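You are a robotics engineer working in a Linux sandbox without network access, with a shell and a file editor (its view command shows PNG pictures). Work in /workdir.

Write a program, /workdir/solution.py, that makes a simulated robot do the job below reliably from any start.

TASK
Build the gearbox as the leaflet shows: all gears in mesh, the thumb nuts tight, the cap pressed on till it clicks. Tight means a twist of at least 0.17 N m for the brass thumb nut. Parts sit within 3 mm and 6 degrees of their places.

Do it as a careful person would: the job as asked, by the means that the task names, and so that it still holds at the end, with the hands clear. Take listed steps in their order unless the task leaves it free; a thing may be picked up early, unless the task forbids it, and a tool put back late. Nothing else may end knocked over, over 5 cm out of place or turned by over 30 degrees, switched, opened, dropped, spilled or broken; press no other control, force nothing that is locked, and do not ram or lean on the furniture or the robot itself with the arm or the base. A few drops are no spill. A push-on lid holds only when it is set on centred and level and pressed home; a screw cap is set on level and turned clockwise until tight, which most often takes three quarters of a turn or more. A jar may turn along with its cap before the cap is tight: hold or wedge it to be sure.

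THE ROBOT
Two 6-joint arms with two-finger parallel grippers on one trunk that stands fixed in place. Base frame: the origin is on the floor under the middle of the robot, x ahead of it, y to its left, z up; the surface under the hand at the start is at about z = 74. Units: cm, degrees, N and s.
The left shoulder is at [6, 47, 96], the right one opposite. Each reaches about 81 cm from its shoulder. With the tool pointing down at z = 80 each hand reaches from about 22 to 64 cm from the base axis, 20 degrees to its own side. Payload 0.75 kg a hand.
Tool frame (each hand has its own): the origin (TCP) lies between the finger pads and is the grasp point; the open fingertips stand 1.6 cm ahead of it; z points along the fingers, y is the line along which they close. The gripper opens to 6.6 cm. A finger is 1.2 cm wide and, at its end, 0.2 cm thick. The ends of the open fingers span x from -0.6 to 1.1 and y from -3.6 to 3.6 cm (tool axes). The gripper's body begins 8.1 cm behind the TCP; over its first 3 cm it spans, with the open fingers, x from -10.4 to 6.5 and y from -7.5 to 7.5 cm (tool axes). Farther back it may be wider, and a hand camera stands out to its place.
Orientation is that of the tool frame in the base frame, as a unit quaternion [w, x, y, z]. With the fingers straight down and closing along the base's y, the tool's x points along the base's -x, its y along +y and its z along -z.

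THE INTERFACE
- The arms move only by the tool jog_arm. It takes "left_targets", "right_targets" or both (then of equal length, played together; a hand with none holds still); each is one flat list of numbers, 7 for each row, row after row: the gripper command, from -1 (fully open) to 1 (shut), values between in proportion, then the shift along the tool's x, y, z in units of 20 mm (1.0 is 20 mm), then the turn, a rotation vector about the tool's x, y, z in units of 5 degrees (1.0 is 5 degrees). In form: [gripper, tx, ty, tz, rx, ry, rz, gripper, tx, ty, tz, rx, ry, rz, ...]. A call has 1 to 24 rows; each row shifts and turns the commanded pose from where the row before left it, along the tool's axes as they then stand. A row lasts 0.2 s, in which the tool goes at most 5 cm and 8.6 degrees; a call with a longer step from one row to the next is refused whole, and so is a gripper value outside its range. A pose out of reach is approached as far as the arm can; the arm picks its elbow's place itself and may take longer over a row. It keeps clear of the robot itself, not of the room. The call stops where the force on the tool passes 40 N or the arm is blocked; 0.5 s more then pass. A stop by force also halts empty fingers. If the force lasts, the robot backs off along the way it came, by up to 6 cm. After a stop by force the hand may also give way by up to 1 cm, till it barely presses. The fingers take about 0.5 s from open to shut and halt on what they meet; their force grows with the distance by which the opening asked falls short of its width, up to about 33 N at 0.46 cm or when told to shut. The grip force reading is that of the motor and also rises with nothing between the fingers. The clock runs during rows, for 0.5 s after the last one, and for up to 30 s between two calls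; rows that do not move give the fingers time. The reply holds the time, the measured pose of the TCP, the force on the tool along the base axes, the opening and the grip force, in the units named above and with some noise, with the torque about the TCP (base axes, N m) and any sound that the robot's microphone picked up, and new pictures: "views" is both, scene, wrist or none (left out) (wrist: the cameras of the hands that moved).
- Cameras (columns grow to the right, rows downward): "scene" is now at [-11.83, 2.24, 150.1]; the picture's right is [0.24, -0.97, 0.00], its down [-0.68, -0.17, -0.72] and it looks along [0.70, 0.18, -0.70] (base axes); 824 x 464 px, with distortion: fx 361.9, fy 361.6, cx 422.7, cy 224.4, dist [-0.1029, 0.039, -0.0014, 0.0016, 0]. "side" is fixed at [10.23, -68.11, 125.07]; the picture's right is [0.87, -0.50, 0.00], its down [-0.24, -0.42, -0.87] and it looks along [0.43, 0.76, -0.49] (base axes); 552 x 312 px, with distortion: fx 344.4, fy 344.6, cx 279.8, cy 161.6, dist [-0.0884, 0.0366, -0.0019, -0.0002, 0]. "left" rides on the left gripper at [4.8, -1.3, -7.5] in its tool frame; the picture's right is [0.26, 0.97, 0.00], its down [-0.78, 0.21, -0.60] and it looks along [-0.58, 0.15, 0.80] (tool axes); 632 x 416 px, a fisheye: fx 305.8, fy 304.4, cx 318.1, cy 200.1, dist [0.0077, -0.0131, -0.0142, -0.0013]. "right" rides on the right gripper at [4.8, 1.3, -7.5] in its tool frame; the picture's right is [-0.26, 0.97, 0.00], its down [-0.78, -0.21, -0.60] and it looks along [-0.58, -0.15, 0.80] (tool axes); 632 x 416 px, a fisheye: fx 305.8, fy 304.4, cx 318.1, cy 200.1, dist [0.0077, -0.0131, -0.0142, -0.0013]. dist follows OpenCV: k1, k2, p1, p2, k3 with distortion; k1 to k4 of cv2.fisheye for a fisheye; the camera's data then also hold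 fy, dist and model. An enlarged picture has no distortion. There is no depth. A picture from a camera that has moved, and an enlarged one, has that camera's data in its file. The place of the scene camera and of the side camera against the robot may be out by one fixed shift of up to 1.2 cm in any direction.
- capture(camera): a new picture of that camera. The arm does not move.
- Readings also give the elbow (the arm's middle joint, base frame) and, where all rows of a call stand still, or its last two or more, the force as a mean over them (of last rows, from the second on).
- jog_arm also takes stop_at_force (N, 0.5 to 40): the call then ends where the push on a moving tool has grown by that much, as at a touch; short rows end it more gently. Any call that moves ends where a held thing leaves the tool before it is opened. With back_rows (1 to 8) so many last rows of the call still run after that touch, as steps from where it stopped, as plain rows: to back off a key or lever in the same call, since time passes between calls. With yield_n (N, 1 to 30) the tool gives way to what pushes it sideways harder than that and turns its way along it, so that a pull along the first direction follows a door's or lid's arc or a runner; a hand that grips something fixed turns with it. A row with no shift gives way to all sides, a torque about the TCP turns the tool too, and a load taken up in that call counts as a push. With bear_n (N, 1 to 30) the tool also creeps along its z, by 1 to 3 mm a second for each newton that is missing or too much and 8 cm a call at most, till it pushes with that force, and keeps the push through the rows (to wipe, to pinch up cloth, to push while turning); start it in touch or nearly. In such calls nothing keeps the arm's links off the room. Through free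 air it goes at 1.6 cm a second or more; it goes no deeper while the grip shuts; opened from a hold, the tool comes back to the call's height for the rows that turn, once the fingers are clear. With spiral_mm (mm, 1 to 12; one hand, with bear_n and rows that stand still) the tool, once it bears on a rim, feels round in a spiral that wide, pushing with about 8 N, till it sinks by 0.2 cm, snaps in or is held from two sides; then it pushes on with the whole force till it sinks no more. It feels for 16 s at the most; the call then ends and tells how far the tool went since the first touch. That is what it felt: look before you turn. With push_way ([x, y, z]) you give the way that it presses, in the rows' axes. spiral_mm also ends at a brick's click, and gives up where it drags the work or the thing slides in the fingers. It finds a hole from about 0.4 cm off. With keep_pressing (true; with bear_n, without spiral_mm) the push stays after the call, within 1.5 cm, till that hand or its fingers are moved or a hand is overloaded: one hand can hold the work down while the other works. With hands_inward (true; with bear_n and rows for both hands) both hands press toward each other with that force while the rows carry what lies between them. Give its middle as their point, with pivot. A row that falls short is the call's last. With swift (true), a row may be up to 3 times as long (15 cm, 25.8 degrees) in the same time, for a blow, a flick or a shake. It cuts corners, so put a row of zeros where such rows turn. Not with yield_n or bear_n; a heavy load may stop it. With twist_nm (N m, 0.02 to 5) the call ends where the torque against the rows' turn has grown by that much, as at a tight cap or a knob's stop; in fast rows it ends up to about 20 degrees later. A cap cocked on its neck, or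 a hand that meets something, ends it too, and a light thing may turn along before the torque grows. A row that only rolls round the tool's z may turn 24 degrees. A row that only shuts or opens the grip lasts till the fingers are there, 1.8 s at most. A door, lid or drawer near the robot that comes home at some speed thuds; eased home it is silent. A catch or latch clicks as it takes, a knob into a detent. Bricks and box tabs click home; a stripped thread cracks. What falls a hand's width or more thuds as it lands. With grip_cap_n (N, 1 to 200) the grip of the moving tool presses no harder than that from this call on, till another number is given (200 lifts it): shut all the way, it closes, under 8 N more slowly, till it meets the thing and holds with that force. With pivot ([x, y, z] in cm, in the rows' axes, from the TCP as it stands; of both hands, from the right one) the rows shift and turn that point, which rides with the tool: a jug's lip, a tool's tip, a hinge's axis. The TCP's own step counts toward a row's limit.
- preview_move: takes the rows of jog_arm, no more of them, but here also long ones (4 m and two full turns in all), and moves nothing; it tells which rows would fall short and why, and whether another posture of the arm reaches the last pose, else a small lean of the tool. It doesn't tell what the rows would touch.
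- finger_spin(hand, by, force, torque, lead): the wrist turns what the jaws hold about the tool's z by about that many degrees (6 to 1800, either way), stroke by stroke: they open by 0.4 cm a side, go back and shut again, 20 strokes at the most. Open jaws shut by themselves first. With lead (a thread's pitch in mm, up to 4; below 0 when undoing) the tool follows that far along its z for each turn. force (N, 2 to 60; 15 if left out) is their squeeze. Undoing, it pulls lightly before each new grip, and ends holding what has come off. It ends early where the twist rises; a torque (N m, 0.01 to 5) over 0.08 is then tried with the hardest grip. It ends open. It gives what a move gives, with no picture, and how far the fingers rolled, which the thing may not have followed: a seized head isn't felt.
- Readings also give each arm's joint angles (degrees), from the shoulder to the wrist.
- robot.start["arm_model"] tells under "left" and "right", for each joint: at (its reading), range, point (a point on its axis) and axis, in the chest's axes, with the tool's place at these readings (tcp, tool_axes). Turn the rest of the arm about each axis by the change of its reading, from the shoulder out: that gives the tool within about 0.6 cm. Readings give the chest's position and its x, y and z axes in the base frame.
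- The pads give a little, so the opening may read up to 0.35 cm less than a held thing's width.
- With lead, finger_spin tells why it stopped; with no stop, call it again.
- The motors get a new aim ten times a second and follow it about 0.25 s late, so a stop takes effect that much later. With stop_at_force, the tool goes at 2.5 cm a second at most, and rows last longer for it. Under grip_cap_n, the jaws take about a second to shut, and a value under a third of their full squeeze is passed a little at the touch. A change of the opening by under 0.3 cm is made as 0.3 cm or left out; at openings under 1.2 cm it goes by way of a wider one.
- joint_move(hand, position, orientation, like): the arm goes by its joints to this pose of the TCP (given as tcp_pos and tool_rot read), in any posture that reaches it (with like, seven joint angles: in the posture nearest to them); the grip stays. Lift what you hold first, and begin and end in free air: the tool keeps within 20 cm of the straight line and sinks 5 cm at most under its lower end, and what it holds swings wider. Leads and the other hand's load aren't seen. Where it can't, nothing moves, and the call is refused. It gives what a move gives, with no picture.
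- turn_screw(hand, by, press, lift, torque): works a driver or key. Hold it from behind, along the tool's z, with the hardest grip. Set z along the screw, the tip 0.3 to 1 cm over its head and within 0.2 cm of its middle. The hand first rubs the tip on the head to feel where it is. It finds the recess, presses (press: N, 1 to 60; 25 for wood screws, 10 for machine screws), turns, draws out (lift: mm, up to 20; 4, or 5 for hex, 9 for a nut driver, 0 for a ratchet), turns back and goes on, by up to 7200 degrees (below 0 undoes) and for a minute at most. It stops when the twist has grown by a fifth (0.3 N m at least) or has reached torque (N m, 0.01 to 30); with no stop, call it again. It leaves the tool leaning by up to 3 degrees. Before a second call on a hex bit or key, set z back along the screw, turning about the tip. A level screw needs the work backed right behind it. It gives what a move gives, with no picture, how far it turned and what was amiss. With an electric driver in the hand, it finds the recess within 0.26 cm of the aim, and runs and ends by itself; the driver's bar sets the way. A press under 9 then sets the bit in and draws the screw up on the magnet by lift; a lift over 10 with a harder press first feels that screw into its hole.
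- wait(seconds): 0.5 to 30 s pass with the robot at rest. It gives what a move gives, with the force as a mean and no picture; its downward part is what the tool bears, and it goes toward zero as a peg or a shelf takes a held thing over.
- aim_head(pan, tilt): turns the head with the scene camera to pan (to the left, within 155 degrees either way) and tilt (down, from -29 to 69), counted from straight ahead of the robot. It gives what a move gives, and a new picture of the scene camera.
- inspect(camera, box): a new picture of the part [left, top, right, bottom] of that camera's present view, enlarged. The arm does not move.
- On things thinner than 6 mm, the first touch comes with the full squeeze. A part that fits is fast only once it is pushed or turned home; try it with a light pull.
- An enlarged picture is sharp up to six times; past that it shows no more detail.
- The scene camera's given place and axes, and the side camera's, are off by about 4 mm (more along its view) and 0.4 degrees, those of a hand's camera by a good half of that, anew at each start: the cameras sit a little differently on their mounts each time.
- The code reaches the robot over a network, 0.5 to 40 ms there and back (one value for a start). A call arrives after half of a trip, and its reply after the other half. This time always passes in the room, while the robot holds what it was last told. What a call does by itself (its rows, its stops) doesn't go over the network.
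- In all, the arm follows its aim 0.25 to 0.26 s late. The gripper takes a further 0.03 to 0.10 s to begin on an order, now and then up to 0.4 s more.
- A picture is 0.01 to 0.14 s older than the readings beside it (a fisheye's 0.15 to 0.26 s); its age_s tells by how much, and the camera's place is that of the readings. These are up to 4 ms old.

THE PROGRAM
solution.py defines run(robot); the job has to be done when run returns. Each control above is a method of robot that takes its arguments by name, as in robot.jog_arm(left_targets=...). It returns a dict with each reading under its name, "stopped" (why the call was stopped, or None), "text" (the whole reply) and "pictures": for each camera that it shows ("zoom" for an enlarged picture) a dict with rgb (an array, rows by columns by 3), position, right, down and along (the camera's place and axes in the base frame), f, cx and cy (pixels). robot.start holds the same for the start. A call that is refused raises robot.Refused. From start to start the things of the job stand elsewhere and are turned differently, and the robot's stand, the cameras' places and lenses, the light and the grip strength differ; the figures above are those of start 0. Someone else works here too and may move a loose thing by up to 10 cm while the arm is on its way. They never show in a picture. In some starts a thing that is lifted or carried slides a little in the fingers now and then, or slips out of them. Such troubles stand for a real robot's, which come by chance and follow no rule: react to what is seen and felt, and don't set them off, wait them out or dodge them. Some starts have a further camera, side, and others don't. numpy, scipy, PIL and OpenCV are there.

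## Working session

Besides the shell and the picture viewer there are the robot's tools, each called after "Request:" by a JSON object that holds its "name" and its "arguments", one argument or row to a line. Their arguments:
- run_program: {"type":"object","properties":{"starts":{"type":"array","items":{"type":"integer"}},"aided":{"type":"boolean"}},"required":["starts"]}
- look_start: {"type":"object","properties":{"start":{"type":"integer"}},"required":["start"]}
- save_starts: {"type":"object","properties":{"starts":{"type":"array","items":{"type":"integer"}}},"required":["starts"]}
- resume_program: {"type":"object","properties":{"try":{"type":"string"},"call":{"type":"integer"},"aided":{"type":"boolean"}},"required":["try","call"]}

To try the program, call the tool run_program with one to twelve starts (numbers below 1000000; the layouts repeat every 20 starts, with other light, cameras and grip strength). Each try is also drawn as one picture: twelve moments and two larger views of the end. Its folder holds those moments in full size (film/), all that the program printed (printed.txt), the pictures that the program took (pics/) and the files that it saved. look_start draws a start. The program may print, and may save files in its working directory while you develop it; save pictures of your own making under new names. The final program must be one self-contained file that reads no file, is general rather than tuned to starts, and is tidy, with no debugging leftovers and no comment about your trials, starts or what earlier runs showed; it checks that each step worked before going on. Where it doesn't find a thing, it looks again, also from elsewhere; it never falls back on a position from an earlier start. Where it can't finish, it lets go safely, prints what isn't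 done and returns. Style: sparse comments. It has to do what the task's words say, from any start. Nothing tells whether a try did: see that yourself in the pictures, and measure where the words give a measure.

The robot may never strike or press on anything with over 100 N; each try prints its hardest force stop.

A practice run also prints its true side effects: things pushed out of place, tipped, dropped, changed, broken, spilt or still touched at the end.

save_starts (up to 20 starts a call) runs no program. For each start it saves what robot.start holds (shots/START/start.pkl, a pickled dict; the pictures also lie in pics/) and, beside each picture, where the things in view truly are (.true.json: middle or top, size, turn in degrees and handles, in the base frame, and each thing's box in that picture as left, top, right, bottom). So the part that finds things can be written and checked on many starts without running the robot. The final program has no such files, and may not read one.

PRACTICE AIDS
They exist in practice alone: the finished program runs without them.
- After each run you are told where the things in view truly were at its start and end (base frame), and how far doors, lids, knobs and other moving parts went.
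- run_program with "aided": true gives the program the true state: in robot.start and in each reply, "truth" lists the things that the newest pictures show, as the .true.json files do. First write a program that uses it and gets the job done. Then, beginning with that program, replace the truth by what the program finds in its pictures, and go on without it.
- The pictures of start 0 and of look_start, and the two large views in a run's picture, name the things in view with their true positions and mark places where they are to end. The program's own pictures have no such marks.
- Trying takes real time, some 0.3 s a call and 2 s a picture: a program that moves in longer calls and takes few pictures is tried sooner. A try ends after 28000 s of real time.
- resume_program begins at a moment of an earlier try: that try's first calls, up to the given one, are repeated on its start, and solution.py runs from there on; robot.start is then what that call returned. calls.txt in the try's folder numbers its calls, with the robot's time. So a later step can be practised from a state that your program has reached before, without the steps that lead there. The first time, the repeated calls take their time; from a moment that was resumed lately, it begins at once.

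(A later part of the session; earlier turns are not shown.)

```bash
cd /workdir; cat src/a_geom.py src/f_rig.py dbg.py body.py lg.sh mk0.sh
```

```text
"""Builds the planetary gearbox: bearings, ring, planets, sun, cover, thumb nuts, crank, cap.

Units are cm, degrees and N. A pose is a 4 x 4 matrix; a part's origin is the middle of its foot.
"""
from collections import namedtuple
from contextlib import suppress
from functools import lru_cache
from itertools import product

import cv2
import numpy as np
from scipy.spatial import ConvexHull, cKDTree
from scipy.spatial.transform import Rotation

X, Y, Z = np.eye(3)
TIP = 1.6
Fit = namedtuple('Fit', 'T support information')


def rot(v):
    return cv2.Rodrigues(np.radians(np.asarray(v, float)))[0]


def rotvec(R):
    return np.degrees(Rotation.from_matrix(R[:3, :3]).as_rotvec())


def pose(p=(0, 0, 0), R=None, yaw=0.0):
    T = np.eye(4)
    T[:3, :3] = rot(Z * yaw) if R is None else R
    T[:3, 3] = p
    return T


def inv(T):
    return pose(-T[:3, :3].T @ T[:3, 3], T[:3, :3].T)


def apply(T, P):
    return np.asarray(P, float) @ T[:3, :3].T + T[:3, 3]


def nudge(d):
    return pose(d[:3], rot(d[3:]))


def offset(T):
    return np.r_[T[:3, 3], rotvec(T)]


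def difference(A, B):
    """The shift and turn from B to A, along the base's axes."""
    return np.r_[A[:3, 3] - B[:3, 3], rotvec(A[:3, :3] @ B[:3, :3].T)]


def yaw_of(T):
    return np.degrees(np.arctan2(T[1, 0] - T[0, 1], T[0, 0] + T[1, 1]))


def tilt_of(T):
    return np.degrees(np.arccos(np.clip(T[2, 2], -1, 1)))


def wrap(a, period=360.0):
    return (a + period / 2) % period - period / 2


def heading(a):
    return np.array([np.cos(np.radians(a)), np.sin(np.radians(a)), 0.0])


def bearing_of(v):
    return np.degrees(np.arctan2(v[1], v[0]))


def norm(v):
    return float(np.linalg.norm(v))


def polar(r, a):
    a = np.radians(a)
    return np.stack([r * np.cos(a), r * np.sin(a)], -1)


def circle(r, centre=(0, 0), n=36):
    return polar(r, np.arange(n) * 360 / n) + centre[:2]


def box(x0, x1, y0, y1):
    return np.array([[x0, y0], [x1, y0], [x1, y1], [x0, y1]], float)


def repeated(points, n):
    return np.vstack([np.asarray(points, float) @ rot(Z * 360 * k / n)[:2, :2].T for k in range(n)])


def mirrored(half):
    """An outline's half at y <= 0, followed by its mirror image."""
    half = np.asarray(half, float)
    return np.vstack([half, half[::-1] * [1, -1]])


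class Layer:
    """Outlines (the first is the outer one) drawn out from z0 to z1.

    `edges` names those that show in pictures: top, bottom, sides."""
    CELL = 0.025

    def __init__(self, z0, z1, edges, *outlines):
        self.z0, self.z1, self.edges, self.outlines = z0, z1, edges, outlines
        self.corner = outlines[0].min(0) - 4 * self.CELL
        w, h = ((outlines[0].max(0) - self.corner) / self.CELL + 5).astype(int)
        grid = np.zeros((h, w), np.uint8)
        cv2.fillPoly(grid, [np.int32((o - self.corner) / self.CELL * 16) for o in outlines], 1, shift=4)
        self.grid = cv2.erode(grid, np.ones((3, 3), np.uint8)) > 0

    def hides(self, P, eye):
        d = eye - P
        dz = np.where(np.abs(d[:, 2]) < 1e-6, 1e-6, d[:, 2])
        a, b = (self.z0 + 0.015 - P[:, 2]) / dz, (self.z1 - 0.015 - P[:, 2]) / dz
        lo, hi = np.maximum(np.minimum(a, b), 0), np.minimum(np.maximum(a, b), 1)
        hidden = np.zeros(len(P), bool)
        k = np.nonzero(hi > lo)[0]
        t = lo[k, None] + (hi - lo)[k, None] * np.linspace(0, 1, 14)
        cell = np.rint((P[k, None, :2] + t[..., None] * d[k, None, :2] - self.corner) / self.CELL).astype(int)
        h, w = self.grid.shape
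        hidden[k] = self.grid[cell[..., 1].clip(0, h - 1), cell[..., 0].clip(0, w - 1)].any(1)
        return hidden


class Shape:
    """A rigid thing made of layers, with points and tangents along the edges of all but the first `blank` ones."""

    def __init__(self, step, *layers, blank=0):
        self.step, self.layers, self.drawn = step, layers, layers[blank:]
        self.height = max(layer.z1 for layer in layers)
        middle, self.radius = cv2.minEnclosingCircle(np.float32(np.vstack([layer.outlines[0] for layer in layers])))
        self.middle = np.r_[middle, 0]
        points, tangents = [np.zeros((0, 3))], [np.zeros((0, 3))]
        for layer in self.drawn:
            for outline in layer.outlines:
                d = np.roll(outline, -1, 0) - outline
                length = np.hypot(*d.T)
                n = np.maximum(1, np.rint(length / step)).astype(int)
                i = np.repeat(np.arange(len(outline)), n)
                share = (np.arange(len(i)) - np.repeat(np.cumsum(n) - n, n) + 0.5) / n[i]
                for letter, z in (('t', layer.z1), ('b', layer.z0)):
                    if letter in layer.edges:
                        points.append(np.c_[outline[i] + share[:, None] * d[i], np.full(len(i), z)])
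                        tangents.append(np.c_[d[i] / length[i, None], np.zeros(len(i))])
        self.points, self.tangents = np.vstack(points), np.vstack(tangents)

    def edges(self, eye):
        points, tangents = [self.points], [self.tangents]
        for layer in self.drawn:
            if 's' in layer.edges:
                outline = layer.outlines[0]
                d, e = np.roll(outline, -1, 0) - outline, eye[:2] - outline
                facing = d[:, 0] * e[:, 1] - d[:, 1] * e[:, 0] < 0
                n = max(2, int((layer.z1 - layer.z0) / self.step))
                z = layer.z0 + (layer.z1 - layer.z0) * (np.arange(n) + 0.5) / n
                for corner in outline[facing != np.roll(facing, 1)]:
                    points.append(np.c_[np.tile(corner, (n, 1)), z])
                    tangents.append(np.tile(Z, (n, 1)))
        return np.vstack(points), np.vstack(tangents)

    def hides(self, P, eye):
        hidden = np.zeros(len(P), bool)
        for layer in self.layers:
            hidden |= layer.hides(P, eye)
        return hidden


class Solid:
    """The convex hull of some corners."""

    def __init__(self, corners):
        self.corners, self.hull = np.asarray(corners, float), ConvexHull(corners)
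        self.planes = self.hull.equations

    def distance(self, P):
        return (P @ self.planes[:, :3].T + self.planes[:, 3]).max(1)

    def edges(self, eye):
        facing = self.planes[:, :3] @ eye + self.planes[:, 3] > 0
        ends = np.array([self.corners[np.delete(self.hull.simplices[i], k)] for i in np.nonzero(facing)[0]
                         for k in range(3) if not facing[self.hull.neighbors[i, k]]])
        d = ends[:, 1] - ends[:, 0]
        share = np.linspace(0.04, 0.96, 24)[:, None, None]
        return (ends[:, 0] + share * d).reshape(-1, 3), np.tile(d / np.linalg.norm(d, axis=1)[:, None], (24, 1))

    def hides(self, P, eye):
        return P[:, 2] < TIP - 3.5


class Rig:
    """A Kalman filter over both arms' joint and camera errors and the pose of the gearbox base."""
    SPREAD = np.array([1.2, 0.5, 0.5, 3.3, 2.2, 3.5, 0.2, 0.2, 0.2, 0.3, 0.3, 0.3, 0.5, 0.4, 0.15])

    def __init__(self, arms, base):
        self.arms = arms
        self.state = np.r_[np.zeros(30), base[:3, 3], yaw_of(base)]
        self.covariance = np.diag(np.r_[self.SPREAD, self.SPREAD, 1, 1, 1, 1] ** 2)
        self.random = np.random.default_rng(0)

    def errors(self, arm, state):
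        return state[15 * self.arms.index(arm):][:15]

    @property
    def base(self):
        return pose(self.state[30:33], yaw=self.state[33])

    def loosen(self, shift, turn):
        self.covariance[30:, 30:] += np.diag([shift, shift, 0, turn]) ** 2

    def update(self, predict, measured, information):
        noise = np.linalg.inv(information + 1e-3 * np.eye(6)) + np.diag(np.repeat([0.02, 0.06], 3) ** 2)
        x, back = self.state, inv(measured)
        for _ in range(4):
            miss = offset(back @ predict(x))
            H = np.column_stack([(offset(back @ predict(x + e)) - miss) * 100 for e in np.eye(34) / 100])
            gain = self.covariance @ H.T @ np.linalg.inv(H @ self.covariance @ H.T + noise)
            x = self.state - gain @ (miss + H @ (self.state - x))
        self.state, self.covariance = x, self.covariance - gain @ H @ self.covariance
        self.covariance = (self.covariance + self.covariance.T) / 2
        for arm in self.arms:
            arm.error = self.errors(arm, x)

    def see_base(self, arm, view, parts, others=()):
        """Finds the base with `parts` on it in a hand camera's picture and learns from it."""
        def predict(x):
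            return inv(arm.camera(arm.q, self.errors(arm, x))) @ pose(x[30:33], yaw=x[33])

        expected = view.T @ predict(self.state)
        guesses = [view.T @ predict(x) for x in self.random.multivariate_normal(self.state, self.covariance, 200)]
        shift, turn = np.std([offset(inv(expected) @ T) for T in guesses], 0).reshape(2, 3).max(1)
        guesses = [expected] + guesses[:int(6 * turn ** 2)]
        sigma = np.repeat([0.3 + shift, 1 + turn], 3)
        reaches = (14, 12, 9, 9, 6, 4, 3, 2) if turn > 1 else (9, 6, 4, 3, 2)
        fits = [view.refine(parts, T, sigma, others, reaches=reaches)
                for T in view.search(parts, guesses, min(0.6 + 2 * shift, 4), others, keep=8 if turn > 1 else 2)]
        fit = best_of(fits)
        if 0.15 < fit.support < 0.5:
            turned = [fit.T @ pose(yaw=a) for a in range(-30, 31, 3)]
            other = best_of(view.refine(parts, T, sigma, others) for T in turned)
            fit = other if other.support > fit.support + 0.06 else fit
        if fit.support < 0.33:
            return None
        self.update(predict, inv(view.T) @ fit.T, fit.information)
        self.fit = fit  #dbg
        view.T = arm.camera(arm.q, arm.error)
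        return fit.support

    def see_fingers(self, arm, view):
        parts = [(finger, np.eye(4)) for finger in fingers(arm.gap)]
        view.masked[:] = 0
        fit = view.locate(parts, [arm.tool], 0.8, np.repeat([0.3, 0.5], 3))
        self.fit = fit  #dbg
        if fit.support > 0.4:
            self.update(lambda x: inv(nudge(self.errors(arm, x)[6:12]) @ arm.mount), inv(view.T) @ fit.T, fit.information)
        return fit.support

import pickle, os, time
np.set_printoptions(suppress=True,linewidth=200,precision=2)
DBG=dict(n=0,calls=0,t=0,truth=None)
def log(*a):
    with open('log.txt','a') as f: print('%d %.0f'%(DBG['calls'],DBG['t']),*[round(float(x),2) if isinstance(x,(float,np.floating)) else x for x in a],file=f)
def snap(name,v,parts,T,others=()):
    DBG['n']+=1; im=v.rgb[:,:,::-1].copy()
    P,D=v.visible(parts,T,others)
    if len(P):
        uv,n=v.normals(P,D,T); m,st=v.nearest_edges(uv,n,2)
        for (u,w),a,b in zip(uv,m,st): cv2.circle(im,(int(u*16),int(w*16)),16,(0,255,0) if abs(a)<1 and b>.4 else (255,0,255),-1,cv2.LINE_AA,4)
    os.makedirs('s',exist_ok=True); f='s/%04d_%s'%(DBG['calls'],name); cv2.imwrite(f+'.jpg',im)
    pickle.dump((dict(rgb=cv2.imencode('.png',v.rgb)[1],f=v.f,centre=v.centre,T=v.T,masked=np.packbits(v.masked>0)),T),open(f+'.pk','wb'))
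class Spy:
    def __init__(s,r): s.r=r; s.start=r.start; s.Refused=r.Refused
    def __getattr__(s,k):
        if k.startswith('__') or k=='r': raise AttributeError(k)
        def call(**kw):
            out=getattr(s.r,k)(**kw); DBG['calls']+=1; DBG['t']=out.get('t',DBG['t'])
            if out.get('truth'): DBG['truth']=out['truth']
            if out.get('stopped'): log('  STOPPED',k,out['stopped'])
            if 'out of reach' in out.get('text',''): log('  SHORT',[l for l in out['text'].split('\n') if 'out of reach' in l])
            if k in('finger_spin',): log('  TEXT',[l for l in out['text'].split('\n') if not l.startswith(('left_','right_','chest','head','t:','stops so'))])
            else:
                odd=[l for l in out.get('text','').split('\n') if not l.startswith(('left','right','chest','head','t:','stopped','stops so')) and l.strip()]
                if odd and k not in('inspect','aim_head','preview_move'): log('  TEXT',odd)
            return out
        return call
def truth(*names):
    for t in DBG['truth'] or []:
        if any(n in t['name'].split() for n in names) and (33<t['centre'][0]<48 and abs(t['centre'][1])<20 or 'base' in names): log('  TRUE',t['name'],t['centre'],t['yaw'],'tilt',t['tilt'],t['foot_top_z'])
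def checkpoint(job,name):
    r=job.robot; job.robot=None; ch=job.__dict__.pop('chart',None)
    for a in job.arms: a.robot=None
    def plain(o): return (type(o).__name__,o.__dict__)
    state=dict(job={k:v for k,v in job.__dict__.items() if k not in('arms','rig','busy','loose','fitted','load','pending','errand','shunned')},
        arms=[{k:v for k,v in a.__dict__.items() if k not in('chain','partner')} for a in job.arms],chains=[a.chain.__dict__ for a in job.arms],
        rig=(job.rig.state,job.rig.covariance),busy=job.busy and job.arms.index(job.busy),
        loose=[(p.kind,p.T) for p in job.loose],fitted=[(p.kind,p.T) for p in job.fitted],calls=DBG['calls'],
        chart=ch and (ch.view.rgb,ch.view.f,ch.view.centre,ch.view.T,ch.table))
    with suppress(Exception): pickle.dump(state,open('cp_%04d_%s.pkl'%(DBG['calls'],name),'wb'))
    job.robot=r; job.chart=ch
    for a in job.arms: a.robot=r
def restore(cls,robot,f):
    st=pickle.load(open(f,'rb')); job=cls.__new__(cls); job.__dict__.update(st['job']); job.robot=robot; job.arms=[]; job.load=job.pending=job.errand=None; job.shunned=[]
    for d,c in zip(st['arms'],st['chains']):
        a=Arm.__new__(Arm); a.__dict__.update(d); a.robot=robot; a.chain=Chain.__new__(Chain); a.chain.__dict__.update(c); job.arms.append(a); a.clicks=0; a.chain.hand_of_roll=-1.0
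    job.arms[0].partner,job.arms[1].partner=job.arms[::-1]; job.seat=None
    job.rig=Rig(job.arms,np.eye(4)); job.rig.state,job.rig.covariance=st['rig']; job.busy=None if st['busy'] is None else job.arms[st['busy']]
    job.loose=[Part(*p) for p in st['loose']]; job.fitted=[Part(*p) for p in st['fitted']]; DBG['calls']=st['calls']
    if st['chart']: job.chart=Chart(View(*st['chart'][:4]),st['chart'][4])
    return job
_run=run
def final(robot):
    robot.aim_head(pan=0,tilt=55)
    for t in DBG['truth'] or []: log('  END',t['name'],t['centre'],t['yaw'],'tilt',t['tilt'],t['foot_top_z'])
def run(robot):
    robot=Spy(robot)
    if robot.start['t']<1:
        try: _run(robot)
        except Exception:
            import traceback; log('CRASH',traceback.format_exc()); print('CRASH',traceback.format_exc()[-200:])
        return final(robot)
#!/bin/sh
# lg.sh run_start [from] [to]
awk -v a=${2:-0} -v b=${3:-99999} '$1>=a && $1<=b' runs/$1*/log.txt | grep -v -E "^[0-9]+ [0-9]+  +(line|${4:-zzz})" | cut -c1-${W:-200}
cat src/*.py dbg.py body.py > solution.py
```

```bash
cd /workdir; ls runs/042_start169 | head -30; sed -n 505,520p runs/042_start169/calls.txt | cut -c1-420; grep -n "PICK sun" -A32 runs/042_start169/log.txt | cut -c1-200 | head -70
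```

```text
calls.txt
cp_0106_base.pkl
cp_0159_bearing.pkl
cp_0224_bearing.pkl
cp_0282_bearing.pkl
cp_0333_bearing.pkl
cp_0368_ring.pkl
cp_0423_planet.pkl
cp_0477_planet.pkl
cp_0503_planet.pkl
cp_0558_sun.pkl
cp_0606_cover.pkl
cp_0710_nut.pkl
cp_0824_nut.pkl
cp_0938_nut.pkl
cp_0979_crank.pkl
cp_1054_cap.pkl
film
film.png
log.txt
pics
printed.txt
s
solution.py
505 501.6 s jog_arm
506 501.7 s inspect
507 502.9 s jog_arm
508 503.7 s jog_arm
509 504.4 s jog_arm
510 505.1 s jog_arm
511 505.8 s jog_arm
512 506.6 s jog_arm
513 507.3 s jog_arm
514 508.3 s jog_arm
515 509.1 s joint_move
516 510.0 s jog_arm
517 511.5 s jog_arm
518 515.7 s jog_arm
519 516.5 s joint_move
520 517.5 s aim_head
400:503 496 PICK sun [26.78 33.44 74.03] cost 0.84 left lean 14.0 stretch 23.45 53.38
401-503 496  travel left [26.8  33.53 83.66] level 85.1
402-506 502  spot sun 0.68 [ 0.15  0.05  0.09  0.05 -0.02 -0.17]
403-507 503    line [-3.73  3.24] 19.8
404-508 504    line [-4.09  3.64] 19.9
405-509 504    line [-3.96  3.69] 19.9
406-510 505    line [-3.28  3.3 ] 20.1
407-511 506    line [-1.97  1.95] 20.4
408-512 507    line [-1.17  1.01] 20.6
409-513 507    line [-0.94  0.16] 20.7
410-514 508   STOPPED jog_arm stopped in row 1 (left hand): the force on the tool passed its limit at 90 N (the readings are from after the stop); the commanded pose is now the measured one
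411-514 508 SETBACK stopped in row 1 (left hand): the force on the tool passed its limit at 90 N (the readings are from after the stop); the commanded pose is now the measured one
412-517 512  travel left [ 20.  40. 105.] level 88.0
413-526 518  find_base 0.74 0.74 [-0.05  0.01 -0.   -0.01 -0.   -0.08] [-0.05  0.01 -0.   -0.01 -0.   -0.08]
414-526 518 survey [('cover', [52.8, -14.9]), ('sun', [27.5, 33.0]), ('crank', [44.7, 37.6]), ('cap', [30.9, 14.3]), ('nut', [35.1, -14.4]), ('nut', [35.7, 14.8]), ('nut', [42.5, -23.6])]
415-526 518 plan sun 0.71
416:526 518 PICK sun [27.54 33.   74.16] cost 0.71 left lean 14.0 stretch 22.65 53.38
417-526 518  travel left [27.44 32.97 83.78] level 83.8
418-529 526  spot sun 0.68 [ 0.21  0.04 -0.01  0.03 -0.02  0.04]
419-530 527    line [-5.27  0.99] 14.0
420-531 528    line [-5.64  1.14] 13.7
421-532 528    line [-3.22  1.11] 12.7
422-533 529    line [-0.73 -0.36] 11.4
423-535 531  dip [-0.35  0.71 -0.45]
424-536 532  gap 1.76 [ 0.06  0.4  -0.7 ]
425-537 533  travel left [38.57 -1.21 84.15] level 87.4
426-540 537  hand sun 0.63 1.76 [-0.03 -0.12  0.04 -0.92 -0.13  0.38]
427-542 538  base 0.62 [-0.   -0.03  0.01]
428-542 538  measure planet 0.68 [-0.02  0.01 -0.   -0.45 -0.23 -0.58]
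429-542 538  measure planet 0.79 [ 0.   -0.   -0.01  0.05  0.12 -0.19]
430-542 538  measure planet 0.73 [-0.01  0.01 -0.   -0.02 -0.29  0.24]
431-544 541    line [-0.87  2.19] 9.4
432-545 542    line [0.05 1.48] 5.6
433-546 543    line [0.62 0.66] 3.6
434-547 544    line [1.18 0.21] 1.9
435-548 544    line [1.15 0.16] 1.7
436-549 545    line [ 0.69 -0.06] 1.6
437-550 546  dip [ 0.   -0.3   0.68]
438-551 547    lower 0.0 [ 0.57 -0.3   7.89] [0.8, -0.8, 4.0]
439-552 548    lower 0.0 [-0.21 -0.05  1.89] [0.8, -1.2, 3.6]
440-553 548    lower 0.0 [-0.14 -0.37  0.39] [-6.0, 8.5, 7.4]
441-558 552  base 0.64 [-0.   -0.01 -0.12]
442-558 552  measure sun 0.7 [ 0.01  0.01  0.1   0.46  0.34 -0.18]
443-558 552   TRUE sun gear [38.4, -0.9, 78.9] 130.0 tilt 1 [75.3, 82.5]
444-558 552  place sun [0.01 0.01 1.4 ] 0.57
445-558 552  travel left [ 20.  40. 105.] level 85.2
446-559 558  travel right [38.69 -1.32 88.45] level 88.4
447-562 563  base 0.68 [ 0.07 -0.01  0.23]
448-564 565  shaft 0.84 [ 0.01  0.02  0.    0.14  0.45 -0.2 ]
```

```bash
cd /workdir; cat src/b_parts.py; cat runs/042_start169/printed.txt; ls runs/042_start169/s | sed -n '/^05[012]/p' | head -20
```

```text
def gear_layers():
    full = repeated(mirrored([(1.41, -0.24), (1.8, -0.235), (2.07, -0.065)]), 12)
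    roof = repeated(mirrored([(1.41, -0.147), (1.8, -0.1), (2.07, -0.038)]), 12)
    return Layer(0.1, 1.0, 't', full), Layer(1.0, 1.2, 't', roof)


def base_shape():
    plate = repeated(polar(1.18, np.linspace(0, 90, 6)) + 6.105, 4)
    layers = [Layer(0.2, 1.2, 't', plate), Layer(1.2, 1.4, 'b', circle(7.155, n=120), circle(6.65, n=120)),
              Layer(1.4, 1.61, 't', circle(7.155, n=120), circle(6.78, n=120)),
              Layer(0, 3.41, 'ts', box(-10.03, -9.18, -1.96, 1.96)), Layer(0, 1.2, '', box(-9.18, -7, -1.96, 1.96))]
    for p in PINS:
        layers += [Layer(1.2, 1.33, 't', circle(0.535, p, 14)), Layer(1.33, 2.5, 's', circle(0.38, p, 24)),
                   Layer(2.5, 2.75, 't', circle(0.265, p, 12))]
    for p in STUDS:
        layers += [Layer(1.2, 3.68, 'tbs', circle(0.645, p, 20)), Layer(3.68, 5.72, 's', circle(0.3, p, 24)),
                   Layer(5.72, 5.82, 't', circle(0.2, p, 12))]
    return Shape(0.25, *layers)


def bearing_shape():
    return Shape(0.12, Layer(0, 0.7, 'ts', circle(1.08), circle(0.445, n=18)),
                 Layer(0.69, 0.7, 't', circle(0.935), circle(0.62, n=24)))


def ring_shape():
    def teeth(root, tip):
        return repeated([(5.745, -root), (5.167, -tip), (5.167, tip), (5.745, root)], 36)
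    return Shape(0.3, Layer(0, 0.95, '', circle(6.6, n=120), teeth(0.34, 0.1)),
                 Layer(0.95, 1.19, 't', circle(6.528, n=120), teeth(0.196, 0.063)))


def planet_shape():
    return Shape(0.16, *gear_layers(), Layer(1.2, 2.2, 'tbs', circle(1.104)),
                 Layer(2.2, 2.3, 't', circle(1.005), circle(0.448, n=18)))


def sun_shape():
    return Shape(0.16, *gear_layers(), Layer(1.2, 5.4, 'tbs', circle(0.95)), Layer(5.4, 6.25, 'tbs', circle(0.75, n=6)),
                 Layer(6.25, 6.4, 't', circle(0.618, n=6)), Layer(6.4, 7.1, 'ts', circle(0.403, n=16)),
                 Layer(7.1, 7.2, 't', circle(0.302, n=16)))


def cover_shape():
    arm = np.vstack([polar(1.81, np.linspace(-55, -25.9, 4)), polar(1.112, np.linspace(-134.7, -45.3, 7)) + (4.2, 0),
                     [(6.6, -0.79)]])
    outline = repeated(mirrored(arm), 3)
    holes = [circle(0.341, p, 12) for p in polar(4.2, np.array([0, 120, 240]))]
    legs = [Layer(0, 1.31, 'bs', leg) for leg in repeated(box(5.82, 6.6, -0.79, 0.79), 3).reshape(3, 4, 2)]
    return Shape(0.25, Layer(1.31, 1.5, 'b', outline), Layer(1.5, 2.2, 't', outline, circle(1.03, n=24), *holes), *legs)


def nut_shape():
    return Shape(0.12, Layer(0.35, 1.45, 'bs', circle(1.15)), Layer(1.45, 1.6, 't', circle(1.045), circle(0.341, n=14)))


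def crank_shape():
    arm = mirrored([(1.07, -0.74), (5.45, -0.74), (5.8, -0.364)])
    return Shape(0.2, Layer(0, 0.2, 'b', circle(1.303)), Layer(0.2, 0.95, 'ts', circle(1.303), circle(0.768, n=6)),
                 Layer(0, 0.89, 't', arm), Layer(1.6, 2.9, 's', circle(0.74, (5, 0), 24)),
                 Layer(2.9, 3.29, 't', circle(0.507, (5, 0), 18)))


def cap_shape():
    return Shape(0.12, Layer(0, 1.21, 'tbs', circle(1.003)), Layer(1.21, 1.4, '', circle(0.3, n=8)))


def fingers(gap, length=4.5):
    """The two tapering fingers, from their tips back, in the tool's axes."""
    return [Solid([(x, side * (gap / 2 + y), TIP - h) for h in (0, length) for x in (-0.18 - 0.365 * h, 0.83 + 0.183 * h)
                   for y in (0.1 * h, 0.14 + 0.48 * h)]) for side in (1, -1)]


def block(xs, ys, zs):
    return Solid([(x, y, z) for x in xs for y in ys for z in zs])


def knuckles(gap):
    """The fingers' thick roots."""
    return [Solid([(x, side * (gap / 2 + y), TIP - h) for h, xs, ys in (
        (4.5, (-1.85, 1.7), (0.45, 2.3)), (5.6, (-2.3, 2.0), (0.55, 2.6)), (6.6, (-2.7, 3.0), (0.65, 2.6)),
        (9.2, (-2.9, 3.0), (0.7, 2.6))) for x in xs for y in ys]) for side in (1, -1)]


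PINS = np.vstack([(0, 0), polar(3.6, np.array([90, 210, 330]))])
STUDS = polar(4.2, np.array([30, 150, 270]))
SHAPES = dict(base=base_shape(), bearing=bearing_shape(), ring=ring_shape(), planet=planet_shape(), sun=sun_shape(),
              cover=cover_shape(), nut=nut_shape(), crank=crank_shape(), cap=cap_shape())
SHAFT = Shape(0.06, *SHAPES['sun'].layers[3:])
LANDMARKS = dict(SHAPES, **{kind: Shape(SHAPES[kind].step, *SHAPES[kind].layers, blank=blank)
                            for kind, blank in dict(ring=2, planet=3, sun=7, nut=1, crank=5, cap=2).items()})
PERIODS = dict(base=360, bearing=0, ring=10, planet=30, sun=60, cover=120, nut=0, crank=360, cap=0)
PALM = [block((-2.8, 3.3), (-7.5, 7.5), (-7.6, -11)), block((3.3, 6.5), (-2.3, 2.3), (-7.2, -10)),
        block((-11.5, 0), (-3, 3), (-9.8, -16)), block((-5, 5), (-5, 5), (-11, -24))]


def alone(kind):
    return [(SHAPES[kind], np.eye(4))]


@lru_cache(None)
def hand_solids(gap):
    return fingers(gap) + knuckles(gap) + PALM
setback: stopped in row 1 (left hand): the force on the tool passed its limit at 90 N (the readings are from after the stop); the commanded pose is now the measured one
nut tightened to 0.26 N m
nut tightened to 0.26 N m
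nut tightened to 0.35 N m
the gearbox is built
0503_base.jpg
0503_base.pk
0503_mplanet.jpg
0503_mplanet.pk
0506_spot.jpg
0506_spot.pk
0529_spot.jpg
0529_spot.pk
```

```bash
cd /workdir; grep -h "STOPPED" runs/03[89]*/log.txt runs/04[02]*/log.txt | grep -v "torque" | sed -E 's/^[0-9]+ [0-9]+ +//' | cut -c1-130 | sort | uniq -c | sort -rn | head -40; echo; for r in runs/03[89]_* runs/04[02]_*; do grep -H -E "passed its limit" $r/log.txt | grep STOPPED | cut -c1-150; done
```

```text
      3 STOPPED jog_arm stopped in row 2 (right hand): the force on the tool passed its limit at 40 N (the readings are from after the sto
      2 STOPPED jog_arm stopped in row 2 (left hand): the force on the tool passed its limit at 40 N (the readings are from after the stop
      2 STOPPED jog_arm stopped in row 1 (right hand): the held thing left the tool; the commanded pose is now the measured one
      2 STOPPED jog_arm stopped in row 1 (left hand): the held thing left the tool; the commanded pose is now the measured one
      1 STOPPED jog_arm stopped in row 9 (left hand): the held thing left the tool; the commanded pose is now the measured one
      1 STOPPED jog_arm stopped in row 7 (right hand): the held thing left the tool; the commanded pose is now the measured one
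      1 STOPPED jog_arm stopped in row 7 (left hand): the held thing left the tool; the commanded pose is now the measured one
      1 STOPPED jog_arm stopped in row 6 (left hand): the held thing left the tool; the commanded pose is now the measured one
      1 STOPPED jog_arm stopped in row 4 (left hand): the held thing left the tool; the commanded pose is now the measured one
      1 STOPPED jog_arm stopped in row 2 (right hand): the force on the tool passed its limit at 42 N (the readings are from after the sto
      1 STOPPED jog_arm stopped in row 17 (right hand): the held thing left the tool; the commanded pose is now the measured one
      1 STOPPED jog_arm stopped in row 15 (left hand): the held thing left the tool; the commanded pose is now the measured one
      1 STOPPED jog_arm stopped in row 12 (right hand): the held thing left the tool; the commanded pose is now the measured one
      1 STOPPED jog_arm stopped in row 10 (left hand): the held thing left the tool; the commanded pose is now the measured one
      1 STOPPED jog_arm stopped in row 1 (left hand): the force on the tool passed its limit at 90 N (the readings are from after the stop

runs/038_start126/log.txt:1173 1494   STOPPED jog_arm stopped in row 2 (right hand): the force on the tool passed its limit at 40 N (the readings are 
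runs/039_start133/log.txt:616 618   STOPPED jog_arm stopped in row 2 (left hand): the force on the tool passed its limit at 40 N (the readings are fro
runs/039_start134/log.txt:312 344   STOPPED jog_arm stopped in row 2 (right hand): the force on the tool passed its limit at 40 N (the readings are fr
runs/039_start134/log.txt:483 501   STOPPED jog_arm stopped in row 2 (right hand): the force on the tool passed its limit at 42 N (the readings are fr
runs/042_start169/log.txt:514 508   STOPPED jog_arm stopped in row 1 (left hand): the force on the tool passed its limit at 90 N (the readings are fro
runs/042_start170/log.txt:1066 1360   STOPPED jog_arm stopped in row 2 (left hand): the force on the tool passed its limit at 40 N (the readings are f
runs/042_start174/log.txt:1228 1562   STOPPED jog_arm stopped in row 2 (right hand): the force on the tool passed its limit at 40 N (the readings are 
```

```bash
cd /workdir; cat st7.py; cat st2.py; python3 st7.py 040 042 | tail -40
```

```text
import sys,re,glob,numpy as np
for kind in 'bearing ring cover nut crank cap'.split():
  rows=[]
  for run in sys.argv[1:]:
    for d in sorted(glob.glob('runs/%s_start*'%run)):
        on=False
        for l in open(d+'/log.txt').read().split('\n'):
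            if ' hand '+kind in l: on=True; out=[]; continue
            if on and (' dip ' in l or ' lower ' in l):
                out.append([float(x) for x in re.search(r'\[(.*?)\]',l).group(1).split()])
            elif on and (' place ' in l or 'NOT IN' in l or 'PICK' in l or 'SETBACK' in l):
                on=False
                if len(out)>1 and 'PICK' not in l and 'SETBACK' not in l:
                    o=np.array(out); h=np.hypot(o[:,0],o[:,1])
                    rows.append((h[0],h.max(),h[-1],o[-1,2],d[-3:],l.split()[0],'NOT' if 'NOT' in l else re.sub(r'.*place \w+','',l)[-26:]))
  a=np.array([r[:4] for r in rows]); print(kind,len(rows),'NOT',sum(r[-1]=='NOT' for r in rows),'pct50/90',np.percentile(a,[50,90],axis=0).round(1).tolist())
  for r in rows:
    if r[1]>(2.2 if kind not in('ring','cover') else 3.5) or r[-1]=='NOT': print('   %.1f %.1f %.1f z%.0f %s %s %s'%r)
import sys,re,glob
kind=sys.argv[2]
for d in sorted(glob.glob('runs/%s_start*'%sys.argv[1])):
    L=open(d+'/log.txt').read().split('\n'); on=False; out=[]
    for l in L:
        if 'PICK '+kind in l: lean=re.search(r'(left|right) lean (\S+)',l).groups()
        if ' hand '+kind in l: on=True; out=['%s %s %s %s'%(d[-3:],l.split()[0],lean[0][0],lean[1])]; continue
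        if on and (' dip ' in l or ' lower ' in l or 'jiggle' in l):
            v=[float(x) for x in re.search(r'\[(.*?)\]',l).group(1).split()]; out.append(('j' if 'jiggle' in l else '')+'%.1f,%.1f,%.0f'%tuple(v))
        elif on and (' place ' in l or 'NOT IN' in l or 'PICK' in l):
            on=False
            if len(out)>1 and 'PICK' not in l: print(' '.join(out),'|',re.sub(r'.*place \w+','',l)[-28:])
   1.9 4.3 4.3 z9 168 445 NOT
   2.2 3.8 3.8 z9 168 463 NOT
   0.8 2.9 2.9 z9 168 478 NOT
   0.3 2.8 2.8 z8 168 501 NOT
   0.7 1.1 1.1 z8 168 517 NOT
   0.8 2.4 2.3 z8 168 536 NOT
   0.9 2.8 2.6 z8 168 555 NOT
   1.5 3.4 3.4 z8 168 651 NOT
   0.1 2.8 2.8 z8 168 669 NOT
   0.1 2.3 2.2 z8 168 688 NOT
   0.2 1.7 1.7 z8 168 705 NOT
   1.7 1.7 0.2 z8 168 728 NOT
   0.4 0.8 0.8 z7 168 741 NOT
   0.3 1.4 1.2 z8 168 756 NOT
   0.6 2.9 2.9 z-1 171 422 NOT
   0.6 2.9 2.9 z4 171 542 NOT
   0.9 2.6 2.6 z4 171 610 NOT
   0.8 2.5 2.5 z-0 172 223  [-0.04  3.61  2.22] 6.97
   0.6 2.8 2.8 z-0 172 347 NOT
   2.3 2.3 1.3 z1 178 237  [-3.1  -1.81  2.12] 0.28
   0.9 2.7 2.7 z2 178 357 NOT
ring 21 NOT 0 pct50/90 [[1.0, 1.9, 0.8, 0.3], [1.8, 2.9, 1.9, 0.8]]
cover 21 NOT 1 pct50/90 [[1.1, 1.8, 0.9, 0.3], [2.2, 3.0, 3.0, 0.8]]
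   1.0 3.7 3.7 z1 153 697  [-0.03  0.02  2.5 ] 0.24
   1.8 3.7 3.7 z20 169 584 NOT
nut 59 NOT 0 pct50/90 [[0.9, 1.2, 0.9, 0.6], [1.9, 2.0, 1.5, 0.8]]
   2.3 2.3 1.5 z1 141 887  [-3.62  2.12  5.29] 0.3
   3.4 4.3 4.3 z2 155 1010  [-3.64  2.1   4.7 ] 0.0
   2.2 2.2 0.9 z0 165 778  [-0.03 -4.19  5.39] 0.42
   0.3 2.2 1.3 z0 165 910  [3.64 2.09 5.33] 0.25
   2.4 2.4 0.8 z-0 166 919  [ 0.01 -4.21  5.3 ] 0.51
   2.4 2.4 2.2 z1 174 953  [3.63 2.08 5.3 ] 0.77
crank 4 NOT 3 pct50/90 [[1.6, 2.9, 2.5, 8.9], [2.7, 3.9, 3.8, 10.0]]
   3.0 4.2 4.2 z10 175 1117 NOT
   2.0 3.2 3.1 z10 175 1134 NOT
   1.2 2.6 1.9 z8 175 1151 NOT
cap 16 NOT 0 pct50/90 [[0.9, 1.5, 1.4, -0.8], [1.5, 2.3, 2.1, 0.5]]
   1.4 2.3 1.9 z0 141 1044  [0.08 0.06 7.85] 1.03
   1.3 3.0 3.0 z-1 144 1102  [0.14 0.15 7.91] 1.57
   0.6 2.4 2.0 z-1 169 1040  [-0.21 -0.08  7.93] 1.67
```

```bash
cd /workdir; for k in planet sun; do echo == $k; python3 st2.py 042 $k | cut -c1-220; done
```

```text
== planet
162 467 l 7.0 -0.0,-0.0,0 1.4,-2.0,9 1.9,-2.2,7 | 477 471  NOT IN
162 481 l 7.0 -0.8,0.9,-3 -0.1,-0.7,3 0.3,-0.8,0 |  [-3.12 -1.77  1.38] 0.69
162 508 l 14.0 -0.0,0.3,0 0.1,0.4,5 0.3,-0.8,1 |  [ 3.12 -1.8   1.42] 0.75
162 538 l 14.0 0.7,-0.0,1 -1.6,0.8,7 -0.3,0.1,2 0.4,-0.7,0 |  [-0.    3.59  1.37] 0.14
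165 448 l 7.0 -0.5,1.3,-2 0.9,0.7,8 1.2,0.2,7 1.5,-0.3,6 0.2,0.2,2 0.2,0.3,1 |  [-3.14 -1.81  1.42] 4.03
165 491 l 14.0 -1.3,0.4,-3 0.2,-0.5,3 0.1,-0.4,0 |  [0.01 3.59 1.37] 1.01
165 526 l 20.0 -0.2,0.8,-3 0.8,-1.1,5 1.0,-1.4,5 1.2,-1.7,5 1.3,-1.7,5 | 540 549  NOT IN
165 544 l 20.0 -0.6,0.4,-0 0.6,-0.6,11 0.6,1.3,6 -0.5,1.5,0 |  [ 3.11 -1.82  1.31] 0.73
166 471 r 7.0 0.4,0.5,0 0.2,0.9,11 0.8,1.6,12 0.7,1.6,11 | 484 483  NOT IN
166 488 r 7.0 -0.6,0.2,-0 0.1,-1.1,4 0.4,-0.7,1 0.3,-0.7,1 |  [0.02 3.62 1.38] 0.92
166 514 l 0.0 -0.3,1.5,-3 0.7,0.3,3 1.4,-0.5,-0 |  [-3.11 -1.79  1.27] 1.11
166 545 r 0.0 -0.1,0.8,-1 0.3,0.5,7 0.7,0.9,6 0.7,1.0,6 0.6,0.4,5 0.0,-0.4,1 |  [ 3.12 -1.8   1.32] 0.46
167 436 l 0.0 -1.2,-0.0,-3 -0.3,-0.2,4 -0.3,-0.1,0 |  [-3.11 -1.81  1.31] 0.53
167 465 l 14.0 -0.9,0.3,-3 -0.3,0.7,5 -0.2,-0.0,3 0.1,-1.1,2 0.5,-1.5,1 0.6,-1.5,1 0.5,-1.5,1 |  [ 3.13 -1.82  1.51] 0.16
167 499 r 7.0 -0.2,-0.3,-2 -0.2,-0.1,3 -0.1,0.2,1 |  [-0.   3.6  1.4] 0.49
169 385 r 0.0 -1.9,-1.1,-1 -0.2,0.7,8 0.4,1.5,7 0.3,1.2,7 0.6,1.6,7 | 403 405  NOT IN
169 407 r 0.0 -0.4,0.5,-1 -0.2,0.5,6 0.1,0.2,6 -0.9,-1.1,1 -0.8,-1.0,0 |  [ 3.12 -1.81  1.37] 0.3
169 439 l 7.0 -0.0,1.9,-1 1.7,-1.6,7 1.5,-2.5,5 | 455 453  NOT IN
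169 459 l 7.0 -0.4,2.0,-1 1.4,-0.9,7 0.7,-0.9,2 0.6,-0.8,0 |  [-3.1  -1.8   1.36] 0.86
169 491 l 14.0 -1.0,1.1,-4 -0.3,0.1,1 0.1,0.1,-0 |  [-0.    3.61  1.37] 0.29
170 474 r 0.0 0.7,0.9,-0 0.4,0.7,7 0.2,0.6,3 -0.1,-0.0,0 |  [ 3.09 -1.79  1.38] 1.33
170 498 l 7.0 -0.9,0.5,-3 0.3,-0.1,5 0.7,-0.3,2 0.8,-0.3,1 |  [-0.01  3.63  1.47] 0.42
170 547 l 0.0 0.3,-0.5,1 0.9,-1.4,8 0.9,-1.3,7 0.6,-0.8,6 0.5,-0.8,6 -0.5,0.7,0 |  [-3.12 -1.8   1.41] 0.73
171 811 l 7.0 -0.7,1.3,-1 0.3,-0.7,9 0.7,-1.2,7 0.8,-0.9,2 0.9,-1.1,1 0.8,-0.8,0 |  [-3.15 -1.78  1.4 ] 4.69
171 848 l 14.0 0.5,0.5,-1 -0.2,0.0,6 -0.2,-0.2,2 0.3,-0.4,1 0.3,-0.8,1 |  [-0.    3.59  1.39] 0.8
171 881 l 20.0 -0.1,0.4,-1 0.5,0.1,6 1.4,-2.0,5 2.2,-2.6,5 | 892 909  NOT IN
171 896 l 20.0 -1.2,0.4,-4 0.9,-0.6,6 1.3,-1.7,5 1.5,-1.8,5 1.4,-1.9,5 | 909 922  NOT IN
171 913 l 20.0 -0.3,1.5,-2 0.7,0.8,7 1.4,-1.6,6 -0.4,1.2,2 -0.2,1.2,0 |  [ 3.11 -1.8   1.33] 0.52
174 518 r 7.0 0.2,0.8,0 -0.4,-0.2,6 -0.1,0.6,2 0.3,0.8,0 |  [ 3.13 -1.83  1.26] 0.22
174 547 l 7.0 -1.5,1.4,-4 -0.1,-0.6,3 0.5,-1.2,0 |  [0.   3.61 1.45] 0.54
174 576 l 0.0 0.2,-0.7,-1 0.0,-0.7,7 0.0,-0.5,2 0.2,-0.4,0 |  [-3.12 -1.8   1.41] 0.15
175 492 l 0.0 -0.1,-0.1,-1 1.4,-1.8,10 1.8,-2.3,9 | 505 525  NOT IN
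175 509 l 0.0 0.1,0.6,-1 0.5,-0.3,10 1.0,-1.2,10 1.8,-1.7,9 | 518 536  NOT IN
175 522 l 0.0 -0.3,1.8,-1 1.6,-1.7,10 3.1,-2.4,9 | 534 548  NOT IN
175 538 l 0.0 0.1,0.3,-1 1.6,-2.0,10 3.2,-1.0,7 | 547 557  NOT IN
175 551 l 0.0 -0.4,0.8,-3 0.3,0.7,3 0.6,0.4,-1 |  [-3.15 -1.8   1.3 ] 0.59
175 583 l 14.0 -0.8,1.2,-1 0.1,-0.0,6 0.4,-0.9,6 -0.7,0.7,1 -0.8,1.0,-0 |  [ 3.13 -1.8   1.32] 0.42
175 619 r 7.0 -1.4,0.1,-4 -0.1,0.9,6 0.6,1.3,3 0.6,1.2,1 0.5,1.1,1 0.5,1.1,0 |  [-0.02  3.59  1.39] 0.88
== sun
162 571 l 14.0 -1.7,0.2,-2 -1.2,0.3,6 -0.6,-0.5,3 0.1,-0.8,0 |  [ 0.03 -0.04  1.37] 0.84
165 577 l 14.0 -1.4,1.4,-1 -0.7,0.6,8 -0.4,0.1,5 -0.1,-0.2,2 0.3,-0.6,2 0.4,-0.6,1 |  [-0.03 -0.01  1.34] 1.1
166 583 l 14.0 -0.9,1.6,-4 0.4,-0.3,3 1.0,-1.3,-0 |  [0.02 0.01 1.39] 0.71
167 530 r 7.0 -1.5,-0.5,-2 0.1,0.9,6 0.3,1.2,2 0.7,1.3,1 |  [ 0.03 -0.01  1.38] 1.56
169 540 l 14.0 0.0,-0.3,1 0.6,-0.3,8 -0.2,-0.1,2 -0.1,-0.4,0 |  [0.01 0.01 1.4 ] 0.57
170 579 l 7.0 0.8,-0.3,-1 0.8,-0.5,7 1.1,-1.2,6 0.7,-1.0,1 0.8,-1.5,0 |  [-0.   -0.    1.43] 1.58
171 951 r 14.0 0.6,1.2,0 1.6,1.6,11 1.7,1.5,11 2.7,1.2,10 | 959 972  NOT IN
171 963 r 14.0 -0.8,-0.0,-1 0.1,1.0,11 0.8,2.0,12 2.3,1.5,10 | 976 986  NOT IN
171 980 r 14.0 -0.8,-1.0,-3 0.1,0.8,4 0.7,1.4,0 |  [0.04 0.   1.36] 1.69
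172 388 l 0.0 0.8,-2.0,16 -0.2,-0.8,11 0.1,-1.2,4 0.7,-2.6,2 0.8,-2.8,2 0.9,-3.0,1 1.2,-3.3,1 |  the cover
174 607 l 0.0 0.3,0.7,-0 0.1,0.9,8 -0.0,0.2,2 -0.1,0.1,1 |  [-0.   -0.02  1.46] 1.09
175 656 l 14.0 -0.3,1.5,-2 0.3,0.4,6 0.7,-0.3,2 0.5,-0.5,0 |  [-0.    0.01  1.34] 0.91
```

```bash
cd /workdir; python3 st7.py 040 042 | head -32; grep -n "hand crank" -A14 runs/042_start169/log.txt | cut -c1-160 | head -30; ./lg.sh 042_start168 395 470 "travel" | head -70
```

```text
bearing 112 NOT 21 pct50/90 [[0.8, 1.7, 1.5, 0.8], [1.7, 2.8, 2.7, 7.6]]
   1.2 2.2 2.2 z1 139 330  [-0.02  3.61  2.17] 0.63
   1.7 3.9 3.9 z2 139 387  [-3.11 -1.78  2.35] 14.63
   0.8 2.3 2.3 z1 140 280  [-3.14 -1.76  2.13] 6.18
   0.8 3.0 3.0 z1 142 314  [0.02 3.59 2.33] 12.71
   0.7 2.3 2.3 z1 145 257  [0.02 3.58 2.17] 0.78
   1.2 2.5 2.5 z-0 157 397  [-0.02  0.03  2.13] 14.59
   0.4 2.7 2.7 z4 165 241 NOT
   1.1 2.3 2.3 z-0 165 362  [-0.01  3.61  2.17] 0.92
   1.1 2.4 2.2 z1 166 185  [-0.04  3.62  2.07] 5.86
   2.2 2.2 1.4 z2 167 258  [-0.03  3.62  2.12] 0.79
   0.4 2.8 2.8 z1 168 311 NOT
   1.9 4.3 4.3 z9 168 445 NOT
   2.2 3.8 3.8 z9 168 463 NOT
   0.8 2.9 2.9 z9 168 478 NOT
   0.3 2.8 2.8 z8 168 501 NOT
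   0.7 1.1 1.1 z8 168 517 NOT
   0.8 2.4 2.3 z8 168 536 NOT
   0.9 2.8 2.6 z8 168 555 NOT
   1.5 3.4 3.4 z8 168 651 NOT
   0.1 2.8 2.8 z8 168 669 NOT
   0.1 2.3 2.2 z8 168 688 NOT
   0.2 1.7 1.7 z8 168 705 NOT
   1.7 1.7 0.2 z8 168 728 NOT
   0.4 0.8 0.8 z7 168 741 NOT
   0.3 1.4 1.2 z8 168 756 NOT
   0.6 2.9 2.9 z-1 171 422 NOT
   0.6 2.9 2.9 z4 171 542 NOT
   0.9 2.6 2.6 z4 171 610 NOT
   0.8 2.5 2.5 z-0 172 223  [-0.04  3.61  2.22] 6.97
   0.6 2.8 2.8 z-0 172 347 NOT
   2.3 2.3 1.3 z1 178 237  [-3.1  -1.81  2.12] 0.28
706:960 1176  hand crank 0.49 2.43 [ 0.16  0.01 -0.05  0.18  1.21  4.56]
707-962 1177  base 0.55 [-0.04  0.01 -0.34]
708-963 1180    line [-2.7  -0.17] 13.1
709-964 1181    line [-1.37  0.32] 11.0
710-965 1181    line [0.44 0.47] 8.3
711-966 1182    line [0.46 0.56] 8.1
712-967 1183    line [0.66 0.3 ] 7.7
713-969 1184  dip [ 0.62  0.95 -2.58]
714-970 1185    lower 0.0 [ 1.42 -0.3   3.9 ] [-1.2, 2.3, 3.3]
715-971 1186    lower 0.0 [ 1.28 -0.92  1.41] [3.3, -3.9, 8.6]
716-972 1187    lower 0.0 [ 1.48 -0.97  1.07] [5.6, -9.0, 11.6]
717-973 1188    lower 3.0 [ 1.58 -1.08  1.06] [0.6, -1.2, 12.1]
718-974 1189    lower 6.0 [ 1.51 -0.97  0.85] [6.6, -10.3, 14.4]
719-979 1193  base 0.59 [-0.01  0.01  0.05]
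720-979 1193  measure crank 0.43 [ 0.22 -0.05  0.27  0.68  0.95  1.21]
721:979 1193   TRUE hand crank [37.1, 1.7, 82.2] 126.0 tilt 7 [80.1, 84.3]
722-979 1193  place crank [-0.2  -0.08  6.97] 1.17
723-979 1193  travel left [ 20.  40. 105.] level 86.4
724-980 1201  travel right [39.12 -1.03 88.43] level 88.4
725-983 1207  base 0.61 [0.04 0.01 0.31]
726-985 1209  shaft 0.58 [-0.26 -0.04 -0.    0.31 -0.3   0.45]
727-985 1209 plan cap 4.09
728-985 1209 RELAY cap [30. 17.] 0.6
729-985 1209 PICK cap [30.85 14.29 74.16] cost 0.02 left lean 0.0 stretch 41.16 38.52
730-985 1209  travel right [ 20. -40. 105.] level 88.7
731-986 1216  travel left [31.11 14.14 80.51] level 80.5
732-989 1220  spot cap 0.79 [ 0.12 -0.1   0.06 -0.04  0.01  0.  ]
733-990 1221    line [2.27 4.3 ] 18.7
734-991 1222    line [1.04 5.88] 18.2
735-992 1222    line [-0.19  4.15] 16.8
395 419  find_base 0.68 0.68 [-0.25 -0.01 -0.01 -0.02  0.05  0.15] [-0.25 -0.01 -0.02 -0.02  0.05  0.14]
395 419 survey [('ring', [55.1, 24.1]), ('cover', [47.4, -24.7]), ('sun', [43.6, 23.2]), ('crank', [34.7, 17.3]), ('planet', [48.8, 16.7]), ('planet', [34.9, 22.4]), ('planet', [38.8, 25.9]), ('bearin
395 419 station [(np.float64(29.0), [39.0, 2.0]), (np.float64(30.0), [39.0, 1.0]), (np.float64(30.6), [40.0, 2.0])]
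395 419 DRAG 0.71 left lean 7.0 width 1.29 [-1.3   1.67  0.  ]
398 428  base 0.66 [-0.   -0.1  -0.31]
404 434  dip [-0.95  0.02  0.55]
405 435  gap 1.22 [-0.99  0.02  0.38]
413 442  base 0.67 [-0.01 -0.13 -1.86]
421 448  find_base 0.61 0.61 [-0.35  0.17 -0.02 -0.    0.04  0.49] [-0.36  0.16 -0.02 -0.    0.04  0.44]
421 448 survey [('ring', [54.9, 24.1]), ('cover', [47.3, -24.7]), ('sun', [43.5, 23.2]), ('crank', [34.6, 17.3]), ('planet', [48.7, 16.6]), ('planet', [34.8, 22.4]), ('planet', [38.7, 25.8]), ('bearin
421 448 station [(np.float64(23.8), [38.7, 1.6]), (np.float64(26.0), [39.0, 2.0]), (np.float64(27.9), [40.0, 2.0])]
421 448 plan bearing 0.96
421 448 PICK bearing [ 38.15 -18.88  75.82] cost 0.96 right lean 14.0 stretch 37.76 54.47
424 457  spot bearing 0.68 [ 0.63 -0.17 -0.34 -0.04  0.07  0.  ]
432 463  dip [0.31 1.   0.37]
433 464  gap 2.05 [0.29 1.04 0.04]
437 468  hand bearing 0.84 2.05 [-0.09 -0.01  0.03  0.04 -0.22  0.7 ]
439 469  base 0.67 [-0.02  0.22  0.23]
444 473  dip [0.51 1.88 0.48]
445 474    lower 0.0 [2.21 3.71 9.25] [6.2, 10.2, 9.3]
445 474  NOT IN
449 477  hand bearing 0.83 2.05 [-0.01 -0.    0.01  0.13 -0.11  0.75]
451 478  base 0.67 [ 0.04 -0.01  0.14]
462 486  dip [0.25 2.23 0.62]
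463 487    lower 0.0 [1.84 3.38 9.33] [-0.2, 0.5, 5.6]
463 487  NOT IN
467 490  hand bearing 0.82 2.05 [-0.01 -0.    0.01  0.17 -0.02  0.74]
469 490  base 0.65 [-0.02  0.03  0.03]
```

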